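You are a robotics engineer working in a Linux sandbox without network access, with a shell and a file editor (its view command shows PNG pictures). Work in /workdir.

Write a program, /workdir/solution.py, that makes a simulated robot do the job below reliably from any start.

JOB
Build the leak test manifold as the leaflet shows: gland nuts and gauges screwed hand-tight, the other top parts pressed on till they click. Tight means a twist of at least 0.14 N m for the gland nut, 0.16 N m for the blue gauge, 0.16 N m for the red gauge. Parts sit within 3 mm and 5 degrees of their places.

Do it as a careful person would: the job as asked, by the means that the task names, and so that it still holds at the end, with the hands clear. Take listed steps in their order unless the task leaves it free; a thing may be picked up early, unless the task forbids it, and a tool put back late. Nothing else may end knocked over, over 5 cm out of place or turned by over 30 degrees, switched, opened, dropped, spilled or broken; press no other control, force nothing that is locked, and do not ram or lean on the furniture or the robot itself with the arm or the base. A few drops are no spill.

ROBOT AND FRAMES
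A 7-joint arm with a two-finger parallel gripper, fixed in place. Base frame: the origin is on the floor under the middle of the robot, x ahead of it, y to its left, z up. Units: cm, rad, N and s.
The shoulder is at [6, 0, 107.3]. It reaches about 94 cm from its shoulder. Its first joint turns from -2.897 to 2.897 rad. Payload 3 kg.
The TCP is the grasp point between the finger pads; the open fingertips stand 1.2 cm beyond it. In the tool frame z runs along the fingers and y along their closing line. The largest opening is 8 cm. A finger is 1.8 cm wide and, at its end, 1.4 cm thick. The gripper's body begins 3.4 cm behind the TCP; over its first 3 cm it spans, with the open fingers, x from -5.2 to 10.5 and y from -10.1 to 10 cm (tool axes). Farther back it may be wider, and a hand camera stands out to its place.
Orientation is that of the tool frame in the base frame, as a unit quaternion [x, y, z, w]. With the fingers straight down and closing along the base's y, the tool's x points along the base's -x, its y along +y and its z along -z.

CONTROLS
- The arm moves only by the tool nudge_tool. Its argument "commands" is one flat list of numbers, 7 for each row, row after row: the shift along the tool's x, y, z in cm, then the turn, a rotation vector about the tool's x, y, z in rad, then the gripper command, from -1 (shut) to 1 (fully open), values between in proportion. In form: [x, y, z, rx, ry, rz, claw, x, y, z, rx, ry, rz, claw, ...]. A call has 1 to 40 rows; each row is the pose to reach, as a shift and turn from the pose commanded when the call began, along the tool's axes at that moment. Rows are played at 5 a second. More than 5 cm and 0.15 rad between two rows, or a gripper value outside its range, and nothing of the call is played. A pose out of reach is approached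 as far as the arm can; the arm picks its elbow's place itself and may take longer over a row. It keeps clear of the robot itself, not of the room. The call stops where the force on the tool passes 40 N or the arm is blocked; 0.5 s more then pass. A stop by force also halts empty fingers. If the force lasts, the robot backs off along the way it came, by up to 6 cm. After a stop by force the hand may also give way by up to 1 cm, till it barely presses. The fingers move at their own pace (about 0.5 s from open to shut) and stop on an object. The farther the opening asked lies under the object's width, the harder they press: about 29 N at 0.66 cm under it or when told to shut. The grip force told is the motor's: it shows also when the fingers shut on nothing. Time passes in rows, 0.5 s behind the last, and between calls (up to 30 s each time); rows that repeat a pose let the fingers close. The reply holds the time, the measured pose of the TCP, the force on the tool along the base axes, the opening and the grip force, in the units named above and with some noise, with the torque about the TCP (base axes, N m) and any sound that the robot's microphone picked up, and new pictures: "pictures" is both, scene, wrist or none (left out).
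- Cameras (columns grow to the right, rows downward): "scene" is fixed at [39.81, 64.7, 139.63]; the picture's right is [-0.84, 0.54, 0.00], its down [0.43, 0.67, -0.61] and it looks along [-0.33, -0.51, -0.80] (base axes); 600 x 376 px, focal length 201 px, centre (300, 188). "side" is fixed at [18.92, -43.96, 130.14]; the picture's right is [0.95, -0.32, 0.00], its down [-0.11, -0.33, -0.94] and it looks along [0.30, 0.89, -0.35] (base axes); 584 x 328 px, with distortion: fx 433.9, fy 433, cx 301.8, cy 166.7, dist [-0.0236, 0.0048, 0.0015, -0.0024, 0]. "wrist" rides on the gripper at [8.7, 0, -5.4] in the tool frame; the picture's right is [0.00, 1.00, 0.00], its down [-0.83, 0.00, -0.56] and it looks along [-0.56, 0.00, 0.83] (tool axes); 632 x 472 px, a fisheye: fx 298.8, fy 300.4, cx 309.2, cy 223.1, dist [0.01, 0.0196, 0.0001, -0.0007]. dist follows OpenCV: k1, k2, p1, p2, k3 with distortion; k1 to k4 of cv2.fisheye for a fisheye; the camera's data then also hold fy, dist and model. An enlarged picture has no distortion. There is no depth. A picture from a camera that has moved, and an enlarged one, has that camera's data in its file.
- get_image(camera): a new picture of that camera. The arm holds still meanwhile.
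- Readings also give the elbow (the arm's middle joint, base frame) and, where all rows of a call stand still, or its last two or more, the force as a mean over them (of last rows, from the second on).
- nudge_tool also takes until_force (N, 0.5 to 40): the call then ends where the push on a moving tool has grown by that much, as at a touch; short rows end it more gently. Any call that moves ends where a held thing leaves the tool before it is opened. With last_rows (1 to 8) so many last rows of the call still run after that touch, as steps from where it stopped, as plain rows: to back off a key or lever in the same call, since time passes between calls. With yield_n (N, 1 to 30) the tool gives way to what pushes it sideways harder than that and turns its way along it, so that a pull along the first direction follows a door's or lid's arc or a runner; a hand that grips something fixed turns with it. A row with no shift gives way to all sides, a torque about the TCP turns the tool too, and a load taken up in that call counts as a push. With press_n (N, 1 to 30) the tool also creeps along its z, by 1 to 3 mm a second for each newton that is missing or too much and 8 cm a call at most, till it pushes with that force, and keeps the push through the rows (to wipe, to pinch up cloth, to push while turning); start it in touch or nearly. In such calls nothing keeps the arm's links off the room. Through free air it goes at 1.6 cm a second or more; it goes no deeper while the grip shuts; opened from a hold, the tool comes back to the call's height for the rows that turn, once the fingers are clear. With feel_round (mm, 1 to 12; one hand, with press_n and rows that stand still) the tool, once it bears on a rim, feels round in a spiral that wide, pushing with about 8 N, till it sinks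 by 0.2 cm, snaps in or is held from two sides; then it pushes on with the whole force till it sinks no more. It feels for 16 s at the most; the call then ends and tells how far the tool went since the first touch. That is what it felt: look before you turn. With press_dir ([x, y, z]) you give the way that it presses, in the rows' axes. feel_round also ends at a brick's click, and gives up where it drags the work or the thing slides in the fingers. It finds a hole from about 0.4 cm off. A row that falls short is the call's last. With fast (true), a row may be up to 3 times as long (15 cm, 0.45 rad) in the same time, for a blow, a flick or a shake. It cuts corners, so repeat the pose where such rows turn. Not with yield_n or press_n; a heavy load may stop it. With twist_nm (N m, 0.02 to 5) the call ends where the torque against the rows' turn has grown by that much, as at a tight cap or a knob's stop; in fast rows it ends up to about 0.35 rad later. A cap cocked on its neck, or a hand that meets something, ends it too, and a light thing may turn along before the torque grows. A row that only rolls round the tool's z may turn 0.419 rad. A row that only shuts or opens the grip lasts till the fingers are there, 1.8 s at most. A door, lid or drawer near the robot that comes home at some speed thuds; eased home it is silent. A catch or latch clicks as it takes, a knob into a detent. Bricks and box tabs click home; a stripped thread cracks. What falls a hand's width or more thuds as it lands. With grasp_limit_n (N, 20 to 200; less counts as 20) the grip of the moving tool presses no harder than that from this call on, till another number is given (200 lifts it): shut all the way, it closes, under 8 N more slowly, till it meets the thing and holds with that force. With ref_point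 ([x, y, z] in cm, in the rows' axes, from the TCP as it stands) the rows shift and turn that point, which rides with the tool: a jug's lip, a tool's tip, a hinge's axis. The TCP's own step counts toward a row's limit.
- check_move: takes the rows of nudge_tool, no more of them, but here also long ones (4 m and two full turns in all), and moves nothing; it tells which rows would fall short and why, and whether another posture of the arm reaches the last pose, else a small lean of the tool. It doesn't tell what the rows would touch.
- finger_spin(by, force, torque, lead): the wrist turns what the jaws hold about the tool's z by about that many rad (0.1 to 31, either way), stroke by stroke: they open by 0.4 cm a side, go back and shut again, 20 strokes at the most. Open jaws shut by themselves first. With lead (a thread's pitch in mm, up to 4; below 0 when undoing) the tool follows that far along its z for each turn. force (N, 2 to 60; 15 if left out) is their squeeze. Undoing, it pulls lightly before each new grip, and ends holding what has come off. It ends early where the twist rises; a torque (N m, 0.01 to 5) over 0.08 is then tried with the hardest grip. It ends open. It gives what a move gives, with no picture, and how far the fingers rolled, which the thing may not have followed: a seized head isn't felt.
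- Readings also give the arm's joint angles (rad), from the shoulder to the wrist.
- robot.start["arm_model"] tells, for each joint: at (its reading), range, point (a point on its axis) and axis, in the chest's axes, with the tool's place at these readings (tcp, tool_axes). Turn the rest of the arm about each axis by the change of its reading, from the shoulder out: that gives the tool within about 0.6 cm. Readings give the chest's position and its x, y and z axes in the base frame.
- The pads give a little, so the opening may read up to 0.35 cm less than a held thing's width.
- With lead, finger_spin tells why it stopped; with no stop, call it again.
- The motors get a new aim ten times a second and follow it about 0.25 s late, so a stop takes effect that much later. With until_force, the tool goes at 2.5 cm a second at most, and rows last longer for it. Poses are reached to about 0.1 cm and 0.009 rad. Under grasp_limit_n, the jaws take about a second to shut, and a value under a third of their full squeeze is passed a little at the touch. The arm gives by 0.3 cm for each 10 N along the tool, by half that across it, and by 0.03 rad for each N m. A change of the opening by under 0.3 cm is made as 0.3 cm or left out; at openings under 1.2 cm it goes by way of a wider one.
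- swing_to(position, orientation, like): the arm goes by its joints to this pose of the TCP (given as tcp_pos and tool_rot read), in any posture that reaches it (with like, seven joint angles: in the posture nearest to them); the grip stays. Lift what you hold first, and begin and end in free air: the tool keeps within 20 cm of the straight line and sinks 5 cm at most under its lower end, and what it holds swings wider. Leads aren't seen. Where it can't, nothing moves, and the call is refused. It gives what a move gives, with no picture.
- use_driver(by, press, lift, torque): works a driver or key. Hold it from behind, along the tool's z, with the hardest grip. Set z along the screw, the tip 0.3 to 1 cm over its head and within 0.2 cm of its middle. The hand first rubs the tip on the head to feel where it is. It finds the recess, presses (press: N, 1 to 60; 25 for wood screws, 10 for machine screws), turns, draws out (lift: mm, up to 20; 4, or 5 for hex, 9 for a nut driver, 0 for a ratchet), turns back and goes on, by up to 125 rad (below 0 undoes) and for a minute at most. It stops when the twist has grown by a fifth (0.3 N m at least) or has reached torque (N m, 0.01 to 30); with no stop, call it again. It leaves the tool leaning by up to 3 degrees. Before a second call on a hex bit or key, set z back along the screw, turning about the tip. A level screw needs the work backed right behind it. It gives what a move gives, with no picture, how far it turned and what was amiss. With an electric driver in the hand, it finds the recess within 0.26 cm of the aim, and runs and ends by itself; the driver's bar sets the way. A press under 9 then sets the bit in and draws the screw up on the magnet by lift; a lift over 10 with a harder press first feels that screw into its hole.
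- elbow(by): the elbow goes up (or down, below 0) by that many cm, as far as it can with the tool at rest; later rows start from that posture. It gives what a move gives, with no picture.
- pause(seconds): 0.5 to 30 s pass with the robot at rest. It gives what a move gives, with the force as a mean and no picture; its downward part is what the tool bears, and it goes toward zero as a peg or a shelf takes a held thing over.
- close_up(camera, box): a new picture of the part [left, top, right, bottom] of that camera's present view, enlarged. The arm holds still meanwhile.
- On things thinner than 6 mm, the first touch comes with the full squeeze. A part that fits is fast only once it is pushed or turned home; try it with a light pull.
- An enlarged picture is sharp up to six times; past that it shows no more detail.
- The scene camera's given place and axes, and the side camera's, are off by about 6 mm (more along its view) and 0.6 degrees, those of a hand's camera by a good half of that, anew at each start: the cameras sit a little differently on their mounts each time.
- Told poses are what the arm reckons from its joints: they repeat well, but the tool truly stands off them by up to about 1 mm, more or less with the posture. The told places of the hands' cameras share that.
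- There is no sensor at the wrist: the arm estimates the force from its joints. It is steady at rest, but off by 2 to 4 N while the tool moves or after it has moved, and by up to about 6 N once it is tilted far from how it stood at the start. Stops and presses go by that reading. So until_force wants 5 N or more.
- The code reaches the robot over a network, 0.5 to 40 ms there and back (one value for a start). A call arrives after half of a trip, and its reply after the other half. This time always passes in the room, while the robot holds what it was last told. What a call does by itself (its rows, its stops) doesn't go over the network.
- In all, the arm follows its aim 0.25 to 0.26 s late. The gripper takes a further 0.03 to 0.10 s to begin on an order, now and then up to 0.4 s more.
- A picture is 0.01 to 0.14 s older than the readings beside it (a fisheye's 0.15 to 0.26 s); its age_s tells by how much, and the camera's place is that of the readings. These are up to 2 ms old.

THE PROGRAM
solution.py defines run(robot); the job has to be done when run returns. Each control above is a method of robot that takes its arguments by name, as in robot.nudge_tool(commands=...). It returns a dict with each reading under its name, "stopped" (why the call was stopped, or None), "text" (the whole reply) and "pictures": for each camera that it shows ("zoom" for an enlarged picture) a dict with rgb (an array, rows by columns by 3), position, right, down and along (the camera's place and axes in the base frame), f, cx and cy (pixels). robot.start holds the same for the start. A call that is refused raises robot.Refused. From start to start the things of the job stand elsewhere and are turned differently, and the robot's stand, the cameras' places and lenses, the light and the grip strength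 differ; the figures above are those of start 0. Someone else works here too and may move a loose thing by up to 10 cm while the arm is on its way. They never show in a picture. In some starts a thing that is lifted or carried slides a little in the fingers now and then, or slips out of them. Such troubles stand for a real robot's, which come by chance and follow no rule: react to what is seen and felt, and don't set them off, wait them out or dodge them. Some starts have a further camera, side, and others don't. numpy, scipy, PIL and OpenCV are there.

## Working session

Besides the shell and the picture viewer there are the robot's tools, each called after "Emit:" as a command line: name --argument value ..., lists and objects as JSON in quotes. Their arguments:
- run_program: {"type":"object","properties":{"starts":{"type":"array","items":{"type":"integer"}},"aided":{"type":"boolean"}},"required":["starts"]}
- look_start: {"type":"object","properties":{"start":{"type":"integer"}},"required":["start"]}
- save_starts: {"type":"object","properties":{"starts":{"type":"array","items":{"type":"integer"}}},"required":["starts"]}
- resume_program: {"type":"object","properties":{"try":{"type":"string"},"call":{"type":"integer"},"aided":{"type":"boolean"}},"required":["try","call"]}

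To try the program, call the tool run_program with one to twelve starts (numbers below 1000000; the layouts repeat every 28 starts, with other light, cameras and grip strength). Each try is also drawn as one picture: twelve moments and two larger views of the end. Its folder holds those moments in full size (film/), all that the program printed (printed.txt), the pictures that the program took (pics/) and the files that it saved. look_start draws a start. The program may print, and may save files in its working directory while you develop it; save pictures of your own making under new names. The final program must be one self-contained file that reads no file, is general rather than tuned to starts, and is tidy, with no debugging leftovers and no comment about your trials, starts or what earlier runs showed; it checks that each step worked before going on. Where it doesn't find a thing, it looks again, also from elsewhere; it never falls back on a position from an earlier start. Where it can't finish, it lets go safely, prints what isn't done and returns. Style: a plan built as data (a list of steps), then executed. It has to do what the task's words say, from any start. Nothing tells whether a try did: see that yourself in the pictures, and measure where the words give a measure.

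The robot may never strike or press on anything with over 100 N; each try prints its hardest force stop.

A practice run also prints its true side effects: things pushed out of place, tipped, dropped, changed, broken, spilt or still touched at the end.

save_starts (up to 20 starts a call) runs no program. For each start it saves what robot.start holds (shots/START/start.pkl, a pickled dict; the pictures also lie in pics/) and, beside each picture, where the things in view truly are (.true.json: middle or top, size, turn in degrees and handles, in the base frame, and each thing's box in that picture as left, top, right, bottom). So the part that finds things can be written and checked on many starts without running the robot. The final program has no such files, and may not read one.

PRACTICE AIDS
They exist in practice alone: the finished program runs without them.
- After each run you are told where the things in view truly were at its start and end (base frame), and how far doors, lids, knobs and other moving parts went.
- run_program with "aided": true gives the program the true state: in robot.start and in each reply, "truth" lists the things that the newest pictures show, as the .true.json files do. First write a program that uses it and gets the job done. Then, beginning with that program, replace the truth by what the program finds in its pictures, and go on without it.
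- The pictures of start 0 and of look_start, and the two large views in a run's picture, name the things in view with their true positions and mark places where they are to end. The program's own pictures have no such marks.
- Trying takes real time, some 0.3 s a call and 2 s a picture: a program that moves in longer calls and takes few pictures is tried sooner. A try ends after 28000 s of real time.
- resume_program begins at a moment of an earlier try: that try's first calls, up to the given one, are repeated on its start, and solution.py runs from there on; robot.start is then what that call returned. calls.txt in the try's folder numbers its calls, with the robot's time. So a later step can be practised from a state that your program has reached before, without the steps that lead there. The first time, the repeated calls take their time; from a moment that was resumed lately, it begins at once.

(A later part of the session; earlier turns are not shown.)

```bash
cd /workdir && cat dev/p8_plan.py; cat dev/dbg.py dev/e2.py
```

```text
PAD = 0.25
PLAY = 1.2
SPINS = np.array([turn(UP * k * np.pi / 12) for k in range(24)])
ROLLS = np.array([turn(UP * np.radians(half + angle)) for half in (0, 180)
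                  for angle in (-60, -35, -20, -10, -5, 0, 5, 10, 20, 35, 60, 90)])
Grip = namedtuple("Grip", "met held width opening pitch cost")
Transfer = namedtuple("Transfer", "grip position axes goals cost")


@lru_cache
def grips(kind):
    """The ways to take a kind of part across its axis; pitch 0 is from the top.

    Each has the part in the tool frame, as the fingers meet it and as they hold it.
    """
    found = []
    for pitch in np.radians(np.arange(-180, 180, 7.5)):
        axes = hand_down(0.0, pitch)
        for low, high, radius in kind.waists:
            line = UP * (np.linspace(low, high, 40)[:, None] - kind.height / 2)
            for height in np.arange(high + 0.35, low - 0.4, -0.1 if high - low < 1.3 else -0.25):
                for aside in (0.0, 0.2, 0.4, 0.55, 0.7)[:5 if abs(np.sin(pitch)) > 0.3 else 1]:
                    tcp = np.array([aside * np.sign(pitch), 0.0, height - kind.height / 2]) - PAD * axes[:, 2]
                    depths = 0.9 - np.abs((line - tcp) @ axes - PAD * UP).max(1)
                    length = np.mean(depths > 0) * (high - low)
                    held = Part(kind, np.zeros(3), np.eye(3)).in_tool(tcp, axes)
                    if length > 0.55 and depths.max() > 0.28 and (
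                            radius > kind.radius - 0.1 or gap_to(held.solids, fingers(2 * radius + 0.3)).min() > 0.1):
                        off_middle = abs(height - 0.65 * kind.height)
                        cost = max(1.3 - length, 0) + max(0.7 - depths.max(), 0) + 0.1 * off_middle + 0.5 * abs(pitch)
                        found.append(Grip(held, held, 2 * radius, 2 * radius + PLAY, pitch, cost))
    return found


@lru_cache
def shifting_grips(kind):
    """The same and rougher ways, which serve to shift a part: off its middle, askew and end to end."""
    found = list(grips(kind))
    for grip in grips(kind):
        if abs(grip.pitch) < 0.01:
            found += [grip._replace(met=held, held=held, cost=grip.cost + 1.0)
                      for held in (grip.held.moved([aside, 0.0, 0.0]) for aside in (-0.3, 0.3))]
        elif abs(abs(grip.pitch) - np.pi / 2) < 0.3 and abs(grip.held.centre[0]) < 0.4:
            found += [grip._replace(met=grip.held.carried(np.zeros(3), turn(skew * UP)), cost=grip.cost + 2 * abs(skew),
                                    opening=min(grip.opening + 3.5 * abs(skew), 8.0))
                      for skew in (-0.52, -0.26, 0.26, 0.52)]
    for depth, aside, way, skew in product((0.25, 0.4, 0.55, 0.7), (-0.4, 0.0, 0.4), (-1, 1), (-0.26, -0.13, 0, 0.13, 0.26)):
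        held = Part(kind, [aside, 0.0, depth], turn([way * np.pi / 2, 0.0, 0.0]))
        found.append(Grip(held.moved(0.0, skew * UP), held, kind.height, kind.height + PLAY + 2 * abs(skew), np.pi / 2,
                          1.8 + depth + abs(aside) + 3 * abs(skew)))
    return found


class Planner:
    """Chooses poses and ways that the arm can take without touching anything."""

    def __init__(self, arm, bench):
        self.arm, self.bench = arm, bench

    def tool_poses(self, holds, parts):
        """For each hold, the poses of the tool that put its part at these places, with any spin about its axis."""
        frames = np.concatenate([self.bench.manifold.axes @ SPINS if part.tilt < 0.1
                                 else axes_along(part.axes[:, 2]) @ ROLLS for part in parts])
        centres = np.repeat([part.centre for part in parts], len(SPINS), axis=0)
        axes = frames @ np.array([held.axes.T for held in holds])[:, None]
        return centres - dot(axes, np.array([held.centre for held in holds])[:, None, None]), axes

    def stance(self, positions, axes, opening):
        """The cost of the hand's lean; infinite where it leans too far or comes down on the ground."""
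        up, lean = axes[..., 2, :], np.arccos(np.clip(-axes[..., 2, 2], -1, 1))
        tips = TIP * up[..., 2] - 0.9 * np.abs(up[..., 0]) - (opening / 2 + 1.4) * np.abs(up[..., 1]) - 0.1
        body = (np.stack([up[..., 0], -np.abs(up[..., 1]), up[..., 2]], -1) @ HAND_CORNERS.T).min(-1) - 0.3
        ground = np.where(self.bench.mat.inside(positions) > -1.5, MAT, BENCH)
        return np.where((lean < 1.15) & (positions[..., 2] + np.minimum(tips, body) > ground), 0.6 * lean ** 2, np.inf)

    def room(self, positions, axes, solids):
        """How far the hand's body and the arm keep from these solids and the ground."""
        pose, z = self.arm.posture(positions, axes), axes[:, :, 2]
        solids = solids + self.bench.ground
        links = [(positions - back * z, radius) for back, radius in ((14, 5.0), (20, 6.0), (27, 7.0))]
        links += [(pose["wrist"] + share * (pose["elbow"] - pose["wrist"]), 7.0) for share in (0, 0.2, 0.4, 0.7, 1)]
        gaps = gap_to(solids, np.array([centres for centres, _ in links]), 10.0).T - [radius for _, radius in links]
        return np.minimum(gaps.min(1), gap_to(solids, placed(HAND_BODY, positions, axes), 2.0).min(1))

    def clear_poses(self, positions, axes, openings, solids, costs):
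        """Yields cost and index of the poses that are in reach and can be come down to, roughly the best first."""
        fit = np.flatnonzero(np.isfinite(costs))
        costs = costs[fit] + self.arm.strain(positions[fit], axes[fit])
        order = np.argsort(costs)[:np.isfinite(costs).sum()]
        for first in range(0, len(order), 48):
            some, cost = fit[order[first:first + 48]], costs[order[first:first + 48]]
            wide, shut = (placed(fingers(np.broadcast_to(openings, len(axes))[some] - less), positions[some], axes[some])
                          for less in (0.0, PLAY))
            gaps = gap_to(solids, np.stack([shut, wide, wide + 1.2 * UP]), 1.5).min((0, 2))
            some, cost = some[gaps > 0.08], (cost + 1.5 * (1 - gaps / 1.5) ** 4)[gaps > 0.08]
            if len(some):
                gaps = self.room(positions[some], axes[some], solids)
                yield from sorted(zip((cost + (2.0 - gaps) ** 2 / 2)[gaps > 0.3], some[gaps > 0.3]))

    def placing(self, held, goals, opening, solids, like, slack=0.0):
        """Cost and pose of the tool that best puts the held part at one of the goals, turned much like these axes."""
        positions, axes = (values[0] for values in self.tool_poses([held], goals))
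        costs = self.stance(positions + slack * UP, axes, opening) + 0.15 * turn_size(axes, like)
        costs -= np.repeat([goal.quality for goal in goals], len(SPINS))
        for cost, k in self.clear_poses(positions + slack * UP, axes, opening, solids, costs):
            return cost, positions[k], axes[k]
        return None

    def transfer(self, part, goals, options, but=None, tries=6):
        """The best of these grips that can take the part where it is and leave it at one of the goals."""
        solids, openings = self.bench.things(but or part), np.array([[grip.opening] for grip in options])
        positions, axes = self.tool_poses([grip.met for grip in options], [part])
        costs = self.stance(positions, axes, openings) + 3 * np.abs(axes[..., 2, 1])
        if part.kind is NUT:
            closing = axes[..., 1] @ part.axes
            costs += 1.5 * np.abs(wrap(np.arctan2(closing[..., 1], closing[..., 0]), np.pi / 3))
        later = self.stance(*self.tool_poses([grip.held for grip in options], goals[:2]), openings).min(1)
        costs += (later + [grip.cost for grip in options])[:, None]
        moves, tried = [], set()
        for cost, index in self.clear_poses(positions.reshape(-1, 3), axes.reshape(-1, 3, 3),
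                                            np.repeat(openings, len(SPINS)), solids, costs.ravel()):
            k, spin = divmod(index, len(SPINS))
            if k not in tried:
                tried.add(k)
                place = self.placing(options[k].held, goals, options[k].width + PLAY, solids, axes[k, spin])
                if place:
                    moves.append(Transfer(options[k], positions[k, spin], axes[k, spin], goals,
                                          cost - later[k] + place[0]))
            if len(moves) == tries or len(tried) > 6 * tries:
                break
        return min(moves, key=lambda move: move.cost, default=None)

    def fitting(self, part, goal):
        """A transfer straight to the goal, with the part held from the top."""
        return self.transfer(part, [goal], [grip for grip in grips(part.kind) if abs(grip.pitch) < 0.01])

    def regrasping(self, part):
        """A transfer that stands the part up at a free spot, or else lays it where it can be stood up from."""
        kind, spots = part.kind, self.free_spots(part)
        if not spots:
            return None
        standing = self.standing(kind, spots)
        move = self.transfer(part, standing, shifting_grips(kind))
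        if move and move.cost < 5.0 or part.tilt < 1.0:
            return move
        turning = [grip for grip in grips(kind) if 0.55 < abs(grip.pitch) < 1.15]
        onward = [(self.transfer(goal, standing, turning, part, 1), goal) for goal in self.lying(kind, spots)]
        lying = [Part(kind, goal.centre, goal.axes, -then.cost) for then, goal in onward
                 if then and (move is None or then.cost < move.cost - 2.0)]
        return lying and self.transfer(part, lying, shifting_grips(kind)) or move

    def hemmed_in(self, part, goal, fitted):
        """Whether a part will be much harder to take once these others are fitted."""
        costs = []
        for more in (fitted, []):
            bench = copy(self.bench)
            bench.fitted = self.bench.fitted + more
            bench.loose = [other for other in bench.loose if all(other.kind is not gone.kind for gone in fitted)
                           or other is part]
            planner = Planner(self.arm, bench)
            move = planner.fitting(part, goal) or planner.regrasping(part)
            costs.append(move.cost if move else 20.0)
            if costs[0] < 5.0:
                return False
        return costs[0] > costs[1] + 0.5

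    def free_spots(self, part, count=6):
        """Roomy places on the mat where a part can be taken from straight above, each with its cost."""
        bench = self.bench
        grid = ground_grid(bench.mat.centre, 34.0, 1.0, MAT + 0.7).reshape(-1, 3)
        grid = grid[bench.mat.inside(grid) > part.kind.size + 1.0]
        room = gap_to(bench.things(but=part), grid, 9.0) - part.kind.radius
        room = np.minimum(room, bench.inland(grid) - 3.0)
        walls = gap_to([bench.block, bench.leaflet], grid + 3 * UP, 12.0)
        strain = np.min([self.arm.strain(grid + 2 * UP, hand_down(yaw)) for yaw in (0, 2, 4)], 0)
        costs = np.maximum(5.0 - room, 0) ** 2 / 4 + (12.0 - walls) / 10 + 3 * strain
        costs += 0.01 * np.linalg.norm(grid - part.centre, axis=1) + np.where(room < 1.5, np.inf, 0.0)
        spots = []
        while len(spots) < count and np.isfinite(costs.min()):
            spots.append((grid[costs.argmin()] - 0.7 * UP, costs.min()))
            costs[np.linalg.norm(grid - spots[-1][0], axis=1) < 6.0] = np.inf
        return spots

    @staticmethod
    def standing(kind, spots):
        """Goals with a part upright at these spots, set down or let drop a little; their quality ranks them."""
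        return [Part(kind, spot + UP * (kind.height / 2 + drop), np.eye(3), -cost - 6 * drop)
                for spot, cost in spots for drop in ((0.0, 0.35) if kind.height < 1.5 else (0.0,))]

    @staticmethod
    def lying(kind, spots):
        """Goals with a part on its side at the best of these spots."""
        return [Part(kind, spot + UP * kind.radius, axes_along(heading(yaw)), -cost)
                for spot, cost in spots[:3] for yaw in np.arange(8) * np.pi / 4]

    def route(self, start, goal, load):
        """The poses to go through from start to goal: up, across and down, as low as is clear for the load's points."""
        solids = self.bench.things()
        if np.hypot(*(goal[0] - start[0])[:2]) > 3.0:
            solids.append(self.bench.box(0, 0, (200, 200), PLATE))
        lowest = min(start[0][2], goal[0][2])
        for height in lowest + np.array([0.0, 1.5, 3.0, 4.5, 6.0, 8.0, 10.0, 13.0, 17.0, 22.0, 28.0]):
            first, last = ((np.r_[p[:2], max(p[2], height)], r) for p, r in (start, goal))
            positions, axes = (np.array(values) for values in zip(*self.arm.path(first, last, 1.0)))
            pose = self.arm.posture(positions, axes)
            if (pose["stretch"].min() > 0.5 and pose["span"].min() > 20
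                    and pose["bend"].max() < 2.4 and pose["forward"].min() > -0.3
                    and gap_to(solids + self.bench.ground, placed(load, positions, axes), 1.0).min() > 0.9
                    and self.room(positions, axes, solids).min() > 1.2):
                return [first, last, goal]
        return None

    def hubs(self):
        """Easy poses high over the mat, to pass through where there is no direct way."""
        places = [self.bench.at(u, -12, height) for height in (BENCH + 18, BENCH + 28) for u in (0, -15, 15)]
        return [(place, hand_down(np.arctan2(*(place - self.arm.shoulder)[1::-1]) + 0.8)) for place in places]

    def vantage(self, points, distances, slant, yaws=np.arange(24) * np.pi / 12, but=None, shun=()):
        """The best pose for the hand's camera to see these points, from about this far off the vertical."""
        arm, middle, solids = self.arm, points.mean(0), self.bench.things()
        ways = [(0.0, 0.0)] + [(tilt, k * np.pi / 4) for tilt in (0.15, 0.3, 0.45, 0.6) for k in range(8)]
        eyes = np.array([middle + far * (np.cos(tilt) * UP + np.sin(tilt) * heading(side))
                         for far in distances for tilt, side in ways])
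        costs = np.array([abs(far - distances[0]) / 8 + 4 * abs(tilt - slant) for far in distances for tilt, _ in ways])
        if but is not None:
            targets = np.vstack([solid.skin()[::4] for solid in but.solids])
            rays = targets + np.linspace(0, 0.6, 25)[:, None, None, None] * (eyes[:, None] - targets)
            costs += 12 * (gap_to(self.bench.things(but), rays, 0.5).min(0) < 0.3).mean(1)
        for eye in shun:
            costs += 3 * (angle_between(eyes - middle, eye - middle) < 0.4)
        turns = np.array([hand_down(yaw, lean) for yaw in yaws for lean in (-0.2, 0.0, 0.2, 0.4, 0.6)])
        positions = (eyes[:, None] - turns @ arm.camera_at).reshape(-1, 3)
        axes = np.tile(turns, (len(eyes), 1, 1))
        seen = ((points - eyes[:, None])[:, None] @ (turns @ arm.camera_axes)).reshape(len(axes), -1, 3)
        across, down = (np.arctan2(seen[..., k], seen[..., 2]) for k in (0, 1))
        outside = np.max([np.abs(across) - 0.85, down - 0.17, -0.62 - down, 0 * down], (0, 2))
        costs = np.repeat(costs, len(turns)) + 15 * outside + 0.3 * np.abs(across.mean(1))
        costs += arm.strain(positions, axes) + 0.3 * turn_size(axes, arm.axes) + 0.5 * np.abs(axes[:, 2, 0])
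        order = np.argsort(costs)[:np.isfinite(costs).sum()]
        for first in range(0, len(order), 100):
            some = order[first:first + 100]
            tips = gap_to(solids + self.bench.ground, placed(fingers(8.0)[::3], positions[some], axes[some])).min(1)
            clear = some[np.minimum(tips, self.room(positions[some], axes[some], solids)) > 1.9]
            if len(clear):
                return positions[clear[0]], axes[clear[0]]
        return None


import pickle, time, traceback, os
RESUME = None
LOG = open('log.txt', 'w'); T0 = time.time(); SHOTS = []; TRUTH = [None]; CALLS = [0]; CKPT = {}
np.set_printoptions(precision=2, suppress=True, linewidth=220)
def log(*a): print(*a, file=LOG, flush=True)
STD = {'stopped','text','clock','tcp_pos','tool_rot','ft_force','ft_torque','width','grip_force','joint angles','elbow','chest position','chest axes','pictures','truth',"joints allow a turn about the tool's z of",'mean force','stops so far'}
class Spy:
    def __init__(self, robot): self.r = robot; self.start = robot.start; self.Refused = robot.Refused
    def __getattr__(self, name):
        def call(**k):
            try: s = getattr(self.r, name)(**k)
            except self.Refused as e: log('REFUSED', name, e); raise
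            CALLS[0] += 1
            if s.get('truth') is not None: TRUTH[0] = s['truth']
            if 'tcp_pos' in s and name != 'get_image':
                o = {x: v for x, v in k.items() if x != 'commands'}
                ex = {x[:14]: v for x, v in s.items() if x not in STD and 'stopped' not in x}
                if o or s['stopped'] or ex: log('     #%d' % CALLS[0], name[:5], *('%s=%s' % (x[:7], v) for x, v in o.items()), s['tcp_pos'], 'F', s['ft_force'], 'w', s['width'], (s['stopped'] or '').replace('stopped in row', 'row').replace('the force on the tool changed by as much as was asked', 'TOUCH').split('; the commanded')[0][:110], ex or '')
            return s
        return call
def nearest(kind, centre):
    c = [t for t in TRUTH[0] or [] if t['name'] == kind.name]
    return min(c, key=lambda t: np.linalg.norm(t['centre'] - centre), default=None)
def hook(cls, name, before=None, after=None):
    f = getattr(cls, name)
    def g(self, *a, **k):
        if before: before(self, *a, **k)
        r = f(self, *a, **k)
        if after: after(self, r, *a, **k)
        return r
    setattr(cls, name, g)
def where(j, p): return '%s z%.2f tilt %d q%.2f' % (j.bench.manifold.local(p.centre)[:2].round(1), p.centre[2], np.degrees(p.tilt), p.quality)
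def err(p):
    t = nearest(p.kind, p.centre)
    return t and 'err %s tilt %s' % (p.centre - t['centre'], t['tilt']) or ''
def a_inspect(j, r, guess, *a, **k): log('  inspect', guess.kind.name, r and where(j, r), 'moved %.1f' % np.linalg.norm(r.centre - guess.centre) if r else 'at ' + where(j, guess), r and err(r))
def b_pick(j, part, m): log('  pick pitch %d lean %d cost %.1f w %.2f' % (np.degrees(m.grip.pitch), np.degrees(angle_between(m.axes[:, 2], -UP)), m.cost, m.grip.width), 'held', m.grip.held.centre, 'rough' * (m.grip.met is not m.grip.held))
def a_hold(j, r, *a, **k):
    if j.held is None: return
    p = j.held.carried(j.arm.position, j.arm.axes); t = nearest(p.kind, p.centre)
    log('  hold', j.held.centre, 'tilt %.0f' % np.degrees(p.tilt), 'seen', r and r.centre, r and 'q%.2f' % r.quality, t and 'true %s tilt %s' % ((t['centre'] - j.arm.position) @ j.arm.axes, t['tilt']))
def a_zoom(arm, v, *a, **k):
    SHOTS.append(dict(pic=v.picture, mount=arm.mount, truth=TRUTH[0], tcp=(arm.position, arm.axes), width=arm.state['width'], call=CALLS[0], step=STEP[0], by=[f.name for f in traceback.extract_stack()[-9:-2] if f.name != 'g']))
    j = JOB[0]
    if j.held is not None: SHOTS[-1]['held'] = (j.held.kind.name, j.held.centre, j.held.axes)
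    ok, b = cv2.imencode('.jpg', v.rgb, [cv2.IMWRITE_JPEG_QUALITY, 98, cv2.IMWRITE_JPEG_SAMPLING_FACTOR, cv2.IMWRITE_JPEG_SAMPLING_FACTOR_444]); SHOTS[-1]['pic'] = dict(v.picture, rgb=b, lens=dict(v.picture['lens'], rgb=np.zeros((1, 1, 3), np.uint8)))
JOB = [None]; STEP = [-1]
def plain(o):
    if isinstance(o, Kind): return ('Kind', o.name)
    if isinstance(o, (Part, Solid, Frame)): return (type(o).__name__, {k: plain(v) for k, v in o.__dict__.items() if k != 'solids'})
    return [plain(x) for x in o] if isinstance(o, list) else o
def rich(o):
    if isinstance(o, tuple) and isinstance(o[0], str):
        if o[0] == 'Kind': return next(k for k in KINDS if k.name == o[1])
        x = object.__new__(globals()[o[0]]); x.__dict__.update({k: rich(v) for k, v in o[1].items()}); return x
    return [rich(x) for x in o] if isinstance(o, list) else o
def b_step(j, s):
    STEP[0] = PLAN.index(s)
    log('== %d %s call %d clock %s real %d' % (STEP[0], s.kind.name, CALLS[0], j.arm.state['clock'], time.time() - T0))
    CKPT[STEP[0]] = pickle.dumps(dict(call=CALLS[0], mount=j.arm.mount, opening=j.arm.opening, state={k: v for k, v in j.arm.state.items() if k != 'pictures'}, bench={k: plain(v) for k, v in j.bench.__dict__.items()}))
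hook(Job, '__init__', after=lambda j, r, *a: JOB.__setitem__(0, j))
hook(Job, 'inspect', after=a_inspect); hook(Job, 'pick', b_pick); hook(Arm, 'zoom', after=a_zoom); hook(Job, 'check_hold', after=a_hold)
hook(Job, 'get_bearings', after=lambda j, r: log('bearings', j.arm.mount.round(3), j.bench.manifold.place, round(j.bench.manifold.yaw, 3), len(j.bench.loose), [(p.kind.name, where(j, p)) for p in j.bench.loose if p.quality < .3], 'shoulder', j.bench.manifold.local(j.arm.shoulder)))
hook(Job, 'carry_out', b_step)
hook(Setback, '__init__', lambda e, *a: log('  !!', *a))
for n in ('scan', 'set_down', 'insert', 'screw', 'press', 'recover'): hook(Job, n, lambda j, *a, n=n, **k: log('  ' + n))
_run = run
def run(robot):
    global PLAN
    spy = Spy(robot); start = robot.start
    try:
        if RESUME is None: _run(spy)
        else:
            d = pickle.load(open('/workdir/runs/%s/shots.pkl' % RESUME[0], 'rb')); c = pickle.loads(d['ckpt'][RESUME[1]])
            spy.start = start = d['start']; j = Job(spy); CALLS[0] = c['call']
            j.arm.mount, j.arm.opening, j.arm.state = c['mount'], c['opening'], c['state']
            j.bench = object.__new__(Bench); j.bench.__dict__.update({k: rich(v) for k, v in c['bench'].items()}); j.planner = Planner(j.arm, j.bench)
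            for step in PLAN[RESUME[1]:RESUME[2]]: j.carry_out(step)
    except Exception: log(traceback.format_exc()); raise
    finally:
        log('end real %d' % (time.time() - T0)); b = JOB[0].bench
        pickle.dump(dict(shots=SHOTS, manifold=(b.manifold.place, b.manifold.yaw), ckpt=CKPT, start=dict(start)), open('shots.pkl', 'wb'))
def top_look(j, step, tag):
    area = j.bench.at(*step.port[:2], PLATE + 1) + rectangle(3.5, 3.5)
    try: j.face(area, (17, 20, 24), 0.0)
    except Setback: return
    j.arm.zoom(area); SHOTS[-1]['tag'] = tag
_co = Job.carry_out
def carry_out(j, step):
    STEP[0] = PLAN.index(step)
    top_look(j, step, 'before'); _co(j, step); top_look(j, step, 'after')
Job.carry_out = carry_out
hook(Job, 'make_room', lambda j, s: log('  make_room'), lambda j, r, s: log('  made room'))
```

```bash
cd /workdir && for s in 2 3; do echo "=== start $s"; grep -v '^     #' runs/024_start$s/log.txt | cut -c1-170 | head -230 | grep -v 'inspect\|insert\|  screw\|  press' ; done
```

```text
=== start 2
bearings [-0.07 -0.3   0.08  0.    0.    0.01] [44.51 42.01 88.6 ] 4.709 19 [] shoulder [ 42.15 -38.36  18.7 ]
== 0 valve seat call 23 clock 47.1 real 67
  pick pitch 0 lean 0 cost 3.7 w 1.40 held [0.  0.  1.1] 
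  hold [0.03 0.   1.09] tilt 0 seen [-0.01  0.07  1.08] q0.00 true [-0.01 -0.06  1.09] tilt 1
  hold [0.03 0.   1.09] tilt 0 seen [-0.04  0.04  1.08] q0.00 true [ 0.06 -0.07  1.08] tilt 1
== 1 valve seat call 47 clock 79.8 real 93
  pick pitch 0 lean 0 cost 2.0 w 1.40 held [0.  0.  1.1] 
  hold [-0.03  0.    1.12] tilt 0 seen [-0.03  0.    1.12] q0.00 true [-0.   -0.04  1.12] tilt 0
  hold [-0.03  0.    1.12] tilt 0 seen [-0.09  0.07  1.11] q0.00 true [-0.04  0.02  1.05] tilt 0
== 2 valve seat call 69 clock 101.2 real 110
  pick pitch 0 lean 0 cost 2.0 w 1.40 held [0.  0.  1.1] 
  hold [0.04 0.   1.08] tilt 0 seen [0.1  0.05 1.07] q0.00 true [0.1  0.   1.08] tilt 0
  hold [0.04 0.   1.08] tilt 0 seen [0.11 0.04 1.07] q0.00 true [ 0.14 -0.01  1.05] tilt 0
== 3 valve spindle call 94 clock 130.2 real 131
  make_room
  made room
  pick pitch 0 lean 0 cost 0.3 w 0.78 held [0.   0.   1.45] 
  hold [-0.06  0.    1.5 ] tilt 0 seen [-0.06  0.06  1.49] q0.00 true [-0.19 -0.02  1.5 ] tilt 1
  !! the valve spindle slipped out
  recover
  make_room
  made room
  pick pitch 0 lean 0 cost 0.3 w 0.78 held [0.   0.   1.45] 
  hold [0.01 0.   1.46] tilt 0 seen [0.09 0.04 1.45] q0.00 true [-0.02 -0.03  1.46] tilt 1
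  hold [0.01 0.   1.46] tilt 0 seen [0.02 0.03 1.45] q0.00 true [-0.   -0.02  1.45] tilt 1
== 4 valve spindle call 126 clock 174.0 real 171
  pick pitch 0 lean 0 cost 0.3 w 0.78 held [0.   0.   1.45] 
  hold [-0.04  0.    1.43] tilt 0 seen [-0.07  0.03  1.42] q0.00 true [-0.2   0.02  1.43] tilt 0
  hold [-0.04  0.    1.43] tilt 0 seen [-0.09  0.04  1.42] q0.00 true [-0.22  0.02  1.39] tilt 0
== 5 valve spindle call 150 clock 203.5 real 197
  pick pitch 0 lean 0 cost 0.3 w 0.78 held [0.   0.   1.45] 
  hold [-0.03  0.    1.46] tilt 0 seen [-0.02  0.05  1.45] q0.00 true [-0.11 -0.04  1.46] tilt 0
  hold [-0.03  0.    1.46] tilt 0 seen [-0.04  0.04  1.44] q0.00 true [-0.12 -0.06  1.44] tilt 0
== 6 gland nut call 170 clock 227.0 real 218
  pick pitch 0 lean 0 cost 0.9 w 2.90 held [0.  0.  0.8] 
  hold [-0.08  0.    0.83] tilt 0 seen [-0.08  0.06  0.89] q0.00 true [-0.07  0.02  0.81] tilt 0
  hold [-0.01  0.    0.83] tilt 0 seen [-0.01  0.07  0.84] q0.00 true [0.01 0.05 0.84] tilt 0
== 7 gland nut call 199 clock 336.8 real 319
  pick pitch 0 lean 0 cost 0.7 w 2.90 held [0.  0.  0.8] 
  hold [-0.01  0.    0.8 ] tilt 0 seen [-0.01  0.06  0.8 ] q0.00 true [0.05 0.02 0.78] tilt 1
  hold [-0.05  0.    0.8 ] tilt 0 seen [-0.05  0.06  0.81] q0.00 true [0.   0.01 0.83] tilt 0
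== 8 gland nut call 224 clock 450.7 real 430
  pick pitch 0 lean 0 cost 0.8 w 2.90 held [0.  0.  0.8] 
  hold [0.02 0.   0.88] tilt 0 seen [0.02 0.07 0.89] q0.00 true [0.01 0.05 0.87] tilt 0
  hold [0.01 0.   0.88] tilt 0 seen [0.01 0.04 0.9 ] q0.00 true [ 0.06 -0.04  0.83] tilt 0
== 9 gauze strainer call 251 clock 562.1 real 532
  pick pitch 0 lean 0 cost 0.9 w 1.80 held [0.   0.   1.45] 
  hold [0.01 0.   1.43] tilt 0 seen [-0.02  0.01  1.43] q0.00 true [ 0.04 -0.02  1.43] tilt 0
  hold [0.01 0.   1.43] tilt 0 seen [0.01 0.06 1.43] q0.00 true [-0.02 -0.01  1.47] tilt 0
== 10 safety vent call 273 clock 588.9 real 553
  make_room
  made room
  pick pitch -82 lean 4 cost 6.6 w 1.60 held [-0.02  0.    0.8 ] 
  hold [0.01 0.   0.78] tilt 87 seen [-0.04  0.04  0.77] q0.00 true [-0.05 -0.03  0.73] tilt 90
  set_down
  hold [0.01 0.   0.78] tilt 90 seen [0.15 0.05 0.78] q0.00 true [-0.08 -0.05  0.89] tilt 93
  pick pitch 59 lean 27 cost 2.6 w 1.60 held [-0.85  0.    1.38] 
  hold [-0.86  0.    1.35] tilt 87 seen [-0.91  0.    1.35] q0.00 true [-0.86 -0.02  1.3 ] tilt 90
  set_down
  hold [-0.86  0.    1.35] tilt 0 seen [-0.59 -0.02  1.28] q0.00 true [-0.82 -0.01  1.28] tilt 3
  pick pitch 0 lean 0 cost 0.2 w 1.60 held [0.   0.   1.05] 
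  hold [-0.01  0.    1.12] tilt 0 seen [-0.02  0.06  1.11] q0.00 true [-0.02 -0.02  1.08] tilt 0
  hold [-0.01  0.    1.12] tilt 0 seen [-0.02  0.03  1.12] q0.00 true [-0.03 -0.06  1.14] tilt 0
== 11 sight ring call 340 clock 686.1 real 632
  pick pitch 0 lean 0 cost 1.1 w 3.32 held [0.  0.  0.8] 
  hold [0.01 0.   0.78] tilt 0 seen [0.01 0.04 0.78] q0.00 true [-0.03  0.05  0.79] tilt 0
  hold [0.01 0.   0.78] tilt 0 seen [0.01 0.07 0.78] q0.00 true [-0.03  0.03  0.77] tilt 0
== 12 blue gauge call 370 clock 724.0 real 672
  pick pitch 0 lean 0 cost 0.1 w 5.20 held [0.   0.   0.92] 
  hold [0.02 0.   0.91] tilt 0 seen [0.02 0.05 0.91] q0.00 true [-0.05 -0.03  0.89] tilt 0
  hold [-0.03  0.    0.91] tilt 0 seen [-0.03  0.06  0.9 ] q0.00 true [-0.07 -0.01  0.92] tilt 0
== 13 red gauge call 397 clock 832.2 real 756
  pick pitch 29 lean 29 cost 1.1 w 5.20 held [-0.16  0.    0.93] 
  hold [-0.17  0.    0.94] tilt 0 seen [-0.17  0.03  0.94] q0.00 true [-0.14 -0.    0.92] tilt 0
  set_down
  hold [-0.14  0.    0.94] tilt 0 seen [-0.14  0.06  0.92] q0.00 true [-0.2  -0.02  0.95] tilt 0
  pick pitch 0 lean 0 cost 0.2 w 5.20 held [0.   0.   1.92] 
  hold [0.04 0.   1.91] tilt 0 seen [0.04 0.05 1.92] q0.00 true [-0.01 -0.01  1.9 ] tilt 0
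  hold [0.01 0.   1.91] tilt 0 seen [0.01 0.08 1.92] q0.00 true [-0.01 -0.03  1.91] tilt 0
== 14 blue coupler call 441 clock 961.7 real 862
  pick pitch 59 lean 29 cost 2.8 w 2.40 held [-0.62  0.    1.07] 
  hold [-0.41  0.    1.1 ] tilt 89 seen [-0.41  0.05  0.98] q0.00 true [-0.62 -0.02  1.12] tilt 90
  set_down
  hold [-0.5  0.   1.1] tilt 0 seen [-0.5  -0.09  1.1 ] q0.00 true [-0.66  0.02  1.09] tilt 1
  pick pitch 0 lean 0 cost 0.2 w 2.40 held [0.   0.   0.95] 
  hold [0.19 0.   0.98] tilt 0 seen [0.19 0.05 0.98] q0.00 true [ 0.09 -0.03  0.99] tilt 0
  hold [0.13 0.   0.98] tilt 0 seen [0.13 0.   0.98] q0.00 true [ 0.12 -0.04  0.98] tilt 1
  !! the blue coupler doesn't go in
  recover
  set_down
  hold [0.33 0.   0.98] tilt 0 seen [0.33 0.04 0.97] q0.00 true [ 0.16 -0.06  1.16] tilt 1
  pick pitch 0 lean 0 cost 0.2 w 2.40 held [0.   0.   0.95] 
  hold [0.05 0.   0.94] tilt 0 seen [0.05 0.06 0.95] q0.00 true [-0.08 -0.01  0.97] tilt 0
  hold [0.03 0.   0.94] tilt 0 seen [0.03 0.04 0.95] q0.00 true [-0.03 -0.03  0.99] tilt 0
== 15 red coupler call 530 clock 1117.0 real 1008
  pick pitch 90 lean 1 cost 3.6 w 2.70 held [-0.7   0.    0.45] 
  hold [-0.62  0.    0.4 ] tilt 89 seen [-0.62  0.04  0.35] q0.00 true [-0.69  0.01  0.45] tilt 90
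  set_down
  hold [-0.6  0.   0.4] tilt 90 seen [-0.6   0.02  0.36] q0.00 true [-0.69  0.01  0.41] tilt 91
  pick pitch 59 lean 27 cost 1.8 w 2.70 held [-0.94  0.    1.02] 
  hold [-0.76  0.    0.98] tilt 88 seen [-0.76  0.03  0.97] q0.00 true [-0.84 -0.    1.  ] tilt 90
  set_down
  hold [-0.78  0.    0.98] tilt 0 seen [-0.78 -0.04  0.97] q0.00 true [-0.88  0.02  0.98] tilt 2
  pick pitch 0 lean 0 cost 0.2 w 2.70 held [0.   0.   0.95] 
  hold [0.2  0.   0.93] tilt 0 seen [0.2  0.04 0.93] q0.00 true [ 0.15 -0.04  0.93] tilt 0
  hold [0.15 0.   0.93] tilt 0 seen [0.15 0.12 0.93] q0.00 true [0.18 0.08 0.9 ] tilt 1
== 16 blue handwheel call 598 clock 1212.5 real 1088
  pick pitch 0 lean 0 cost 0.3 w 3.60 held [0.   0.   0.82] 
  hold [0.04 0.   0.83] tilt 0 seen [0.04 0.02 0.83] q0.00 None
  hold [0.02 0.   0.83] tilt 0 seen [0.02 0.05 0.83] q0.00 None
== 17 yellow handwheel call 626 clock 1253.1 real 1125
  pick pitch 0 lean 0 cost 0.7 w 3.60 held [0.   0.   0.72] 
  hold [-0.03  0.    0.73] tilt 0 seen [-0.03  0.04  0.73] q0.00 None
  hold [-0.02  0.    0.73] tilt 0 seen [-0.02  0.06  0.73] q0.00 None
== 18 red handwheel call 653 clock 1290.0 real 1156
  pick pitch 0 lean 0 cost 2.1 w 3.60 held [0.   0.   1.23] 
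  hold [-0.14  0.    1.18] tilt 0 seen [-0.14 -0.03  1.18] q0.00 None
  hold [-0.09  0.    1.18] tilt 0 seen [-0.09  0.01  1.18] q0.00 None
end real 1191
=== start 3
bearings [ 0.34 -0.11 -0.05 -0.    0.    0.01] [15.9  54.04 88.6 ] 5.495 19 [] shoulder [ 31.31 -45.12  18.69]
== 0 valve seat call 23 clock 44.6 real 72
  pick pitch 0 lean 0 cost 1.9 w 1.40 held [0.  0.  1.1] 
  hold [0.   0.   1.11] tilt 0 seen [ 0.04 -0.04  1.11] q0.00 true [0.01 0.07 1.11] tilt 0
  hold [0.   0.   1.11] tilt 0 seen [ 0.01 -0.05  1.1 ] q0.00 true [0.02 0.01 1.09] tilt 0
== 1 valve seat call 45 clock 73.3 real 93
  pick pitch 0 lean 0 cost 1.9 w 1.40 held [0.  0.  1.1] 
  hold [-0.01  0.    1.08] tilt 0 seen [ 0.07 -0.04  1.08] q0.00 true [0.02 0.11 1.08] tilt 0
  hold [-0.01  0.    1.08] tilt 0 seen [ 0.06 -0.05  1.08] q0.00 true [-0.04  0.07  1.03] tilt 0
== 2 valve seat call 65 clock 96.6 real 111
  pick pitch 0 lean 0 cost 1.9 w 1.40 held [0.  0.  1.1] 
  hold [-0.01  0.    1.12] tilt 0 seen [ 0.05 -0.05  1.12] q0.00 true [-0.01  0.1   1.12] tilt 0
  hold [-0.01  0.    1.12] tilt 0 seen [ 0.08 -0.07  1.12] q0.00 true [ 0.01 -0.01  1.14] tilt 0
== 3 valve spindle call 87 clock 125.9 real 133
  make_room
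  made room
  pick pitch 0 lean 0 cost 0.3 w 0.78 held [0.   0.   1.45] 
  hold [-0.07  0.    1.46] tilt 0 seen [ 0.03 -0.07  1.45] q0.00 true [-0.08 -0.    1.46] tilt 0
  !! the valve spindle slipped out
  recover
  make_room
  made room
  pick pitch 0 lean 0 cost 0.3 w 0.78 held [0.   0.   1.45] 
  hold [0.05 0.   1.47] tilt 1 seen [ 0.13 -0.04  1.46] q0.00 true [ 0.03 -0.03  1.47] tilt 1
  hold [0.05 0.   1.47] tilt 1 seen [ 0.1  -0.04  1.47] q0.00 true [-0.04 -0.06  1.46] tilt 1
== 4 valve spindle call 125 clock 185.0 real 186
  pick pitch 0 lean 0 cost 0.3 w 0.78 held [0.   0.   1.45] 
  hold [0.   0.   1.43] tilt 0 seen [ 0.14 -0.06  1.42] q0.00 true [0.05 0.03 1.43] tilt 1
  hold [0.   0.   1.43] tilt 0 seen [ 0.11 -0.05  1.42] q0.00 true [0.06 0.04 1.41] tilt 0
== 5 valve spindle call 146 clock 213.0 real 211
  pick pitch 0 lean 0 cost 0.4 w 0.78 held [0.   0.   1.45] 
  hold [-0.05  0.    1.49] tilt 0 seen [ 0.07 -0.01  1.48] q0.00 true [-0.1   0.08  1.49] tilt 0
  hold [-0.05  0.    1.49] tilt 0 seen [ 0.07 -0.04  1.48] q0.00 true [-0.1   0.02  1.43] tilt 0
== 6 gland nut call 169 clock 242.8 real 237
  pick pitch 0 lean 0 cost 2.0 w 2.90 held [0.   0.   1.05] 
  hold [0.04 0.   1.05] tilt 0 seen [0.04 0.   1.05] q0.00 true [-0.09  0.06  1.03] tilt 0
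  hold [-0.06  0.    1.05] tilt 0 seen [-0.06 -0.03  1.06] q0.00 true [-0.07  0.07  1.04] tilt 0
== 7 gland nut call 194 clock 408.2 real 385
  pick pitch 0 lean 0 cost 0.7 w 2.90 held [0.  0.  0.8] 
  hold [0.03 0.   0.86] tilt 0 seen [ 0.03 -0.06  0.87] q0.00 true [-0.09 -0.    0.84] tilt 0
  hold [-0.08  0.    0.86] tilt 0 seen [-0.08 -0.04  0.93] q0.00 true [-0.03  0.01  0.86] tilt 0
== 8 gland nut call 221 clock 551.3 real 511
  pick pitch 0 lean 0 cost 0.8 w 2.90 held [0.  0.  0.8] 
  hold [-0.05  0.    0.79] tilt 0 seen [-0.05 -0.06  0.79] q0.00 true [-0.07  0.05  0.78] tilt 1
  hold [-0.12  0.    0.79] tilt 0 seen [-0.12 -0.08  0.8 ] q0.00 true [-0.12  0.02  0.74] tilt 1
== 9 gauze strainer call 250 clock 675.1 real 626
  pick pitch 0 lean 0 cost 0.9 w 1.80 held [0.   0.   1.45] 
  hold [-0.03  0.    1.44] tilt 0 seen [ 0.07 -0.05  1.44] q0.00 true [0.02 0.04 1.44] tilt 0
  hold [-0.03  0.    1.44] tilt 0 seen [ 0.12 -0.05  1.44] q0.00 true [-0.03  0.05  1.47] tilt 1
== 10 safety vent call 270 clock 701.5 real 649
  make_room
  made room
  pick pitch -90 lean 5 cost 6.3 w 1.60 held [0.8 0.  0.8] 
  hold [0.78 0.   0.7 ] tilt 88 seen [0.73 0.   0.7 ] q0.00 true [0.74 0.06 0.66] tilt 90
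  set_down
  hold [0.78 0.   0.7 ] tilt 90 seen [ 0.8  -0.03  0.72] q0.00 true [0.77 0.1  0.68] tilt 92
  pick pitch 59 lean 27 cost 2.6 w 1.60 held [-1.07  0.    1.5 ] 
  hold [-1.12  0.    1.53] tilt 88 seen [-0.86  0.03  1.46] q0.00 true [-1.15  0.01  1.5 ] tilt 90
  set_down
  hold [-1.12  0.    1.53] tilt 0 seen [-1.06 -0.02  1.54] q0.00 true [-1.13 -0.08  1.5 ] tilt 3
  pick pitch 0 lean 0 cost 0.1 w 1.60 held [0.   0.   1.55] 
  hold [-0.02  0.    1.61] tilt 1 seen [-0.05 -0.07  1.61] q0.00 true [-0.08 -0.04  1.57] tilt 0
  hold [-0.02  0.    1.61] tilt 0 seen [-0.08 -0.07  1.6 ] q0.00 true [-0.04 -0.05  1.57] tilt 1
== 11 sight ring call 338 clock 799.3 real 735
  pick pitch 0 lean 0 cost 0.7 w 3.32 held [0.  0.  0.8] 
  hold [0.16 0.   0.72] tilt 0 seen [0.16 0.01 0.72] q0.00 true [0.01 0.03 0.73] tilt 0
  hold [0.17 0.   0.72] tilt 0 seen [ 0.17 -0.04  0.72] q0.00 true [0.09 0.   0.77] tilt 0
== 12 blue gauge call 369 clock 840.7 real 773
  pick pitch 0 lean 0 cost 0.2 w 5.20 held [0.   0.   1.92] 
  hold [0.03 0.   2.  ] tilt 0 seen [ 0.03 -0.09  2.  ] q0.00 true [-0.12 -0.02  1.98] tilt 1
  hold [0. 0. 2.] tilt 0 seen [ 0.   -0.09  2.  ] q0.00 true [-0.07 -0.08  1.95] tilt 1
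== 13 red gauge call 395 clock 952.9 real 864
  pick pitch 22 lean 22 cost 0.7 w 5.20 held [-0.07  0.    0.95] 
  hold [0.11 0.   0.97] tilt 0 seen [ 0.11 -0.08  0.98] q0.00 true [-0.03  0.    0.98] tilt 0
  set_down
  hold [0.06 0.   0.97] tilt 0 seen [ 0.06 -0.07  0.97] q0.00 true [-0.06  0.    0.95] tilt 0
  pick pitch 0 lean 0 cost 0.1 w 5.20 held [0.   0.   1.92] 
  hold [0.17 0.   1.92] tilt 0 seen [ 0.17 -0.06  1.89] q0.00 true [0.12 0.01 1.9 ] tilt 1
  hold [0.13 0.   1.92] tilt 0 seen [ 0.13 -0.02  1.92] q0.00 true [0.05 0.06 1.9 ] tilt 0
== 14 blue coupler call 443 clock 1093.8 real 973
  pick pitch 59 lean 30 cost 2.7 w 2.40 held [-0.55  0.    1.2 ] 
  hold [-0.61  0.    1.27] tilt 91 seen [-0.61 -0.07  1.27] q0.00 true [-0.44  0.02  1.21] tilt 90
  set_down
  hold [-0.58  0.    1.27] tilt 0 seen [-0.58  0.03  1.27] q0.00 true [-0.45 -0.05  1.25] tilt 1
  pick pitch 0 lean 0 cost 0.2 w 2.40 held [0.   0.   0.95] 
  hold [0.16 0.   0.97] tilt 0 seen [ 0.16 -0.05  0.97] q0.00 true [0.08 0.05 0.97] tilt 0
  hold [0.26 0.   0.97] tilt 0 seen [ 0.26 -0.05  0.97] q0.00 true [0.1  0.07 1.14] tilt 0
== 15 red coupler call 497 clock 1181.7 real 1046
  pick pitch 59 lean 29 cost 2.5 w 2.70 held [-0.62  0.    1.07] 
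  hold [-0.75  0.    1.07] tilt 90 seen [-0.75 -0.08  1.07] q0.00 true [-0.72  0.03  1.03] tilt 90
  set_down
  !! the red coupler slipped out
  recover
  pick pitch -37 lean 51 cost 2.4 w 2.70 held [-0.01  0.    1.14] 
  hold [0.03 0.   1.21] tilt 89 seen [ 0.03 -0.09  1.29] q0.00 true [-0.02 -0.06  1.21] tilt 90
  set_down
  hold [-0.01  0.    1.21] tilt 0 seen [-0.01 -0.07  1.26] q0.00 true [0.04 0.01 1.13] tilt 2
  pick pitch 0 lean 0 cost 0.1 w 2.70 held [0.   0.   0.95] 
  hold [0.1  0.   0.95] tilt 0 seen [ 0.1  -0.02  0.95] q0.00 true [0.05 0.07 0.95] tilt 0
  hold [0.22 0.   0.95] tilt 0 seen [ 0.22 -0.04  0.95] q0.00 true [0.06 0.08 1.04] tilt 1
== 16 blue handwheel call 566 clock 1283.5 real 1130
  pick pitch 0 lean 0 cost 0.5 w 3.60 held [0.   0.   0.92] 
  hold [0.05 0.   0.89] tilt 0 seen [ 0.05 -0.08  0.89] q0.00 None
  hold [0.08 0.   0.89] tilt 0 seen [ 0.08 -0.05  0.89] q0.00 None
== 17 yellow handwheel call 598 clock 1326.2 real 1165
  pick pitch 0 lean 0 cost 1.0 w 3.60 held [0.   0.   0.72] 
  hold [0.05 0.   0.67] tilt 0 seen [ 0.05 -0.06  0.67] q0.00 None
  hold [-0.09  0.    0.67] tilt 0 seen [-0.09 -0.02  0.67] q0.00 None
  !! the yellow handwheel doesn't go in
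  recover
  set_down
  hold [-0.16  0.    0.67] tilt 0 seen [-0.16  0.06  0.67] q0.00 None
  pick pitch 0 lean 0 cost 0.4 w 3.60 held [0.   0.   0.72] 
  hold [0.03 0.   0.66] tilt 0 seen [ 0.03 -0.02  0.66] q0.00 None
  hold [0.05 0.   0.66] tilt 0 seen [ 0.05 -0.07  0.66] q0.00 None
== 18 red handwheel call 664 clock 1424.4 real 1269
  pick pitch 7 lean 7 cost 1.4 w 3.60 held [-0.09  0.    0.92] 
  hold [-0.05  0.    0.88] tilt 0 seen [-0.05 -0.07  0.88] q0.00 None
  set_down
  hold [-0.03  0.    0.88] tilt 0 seen [-0.03 -0.05  0.88] q0.00 None
  pick pitch 0 lean 0 cost 0.6 w 3.60 held [0.   0.   0.72] 
  hold [0.09 0.   0.78] tilt 0 seen [ 0.09 -0.05  0.78] q0.00 None
  hold [0.12 0.   0.78] tilt 0 seen [ 0.12 -0.06  0.78] q0.00 None
end real 1333
```

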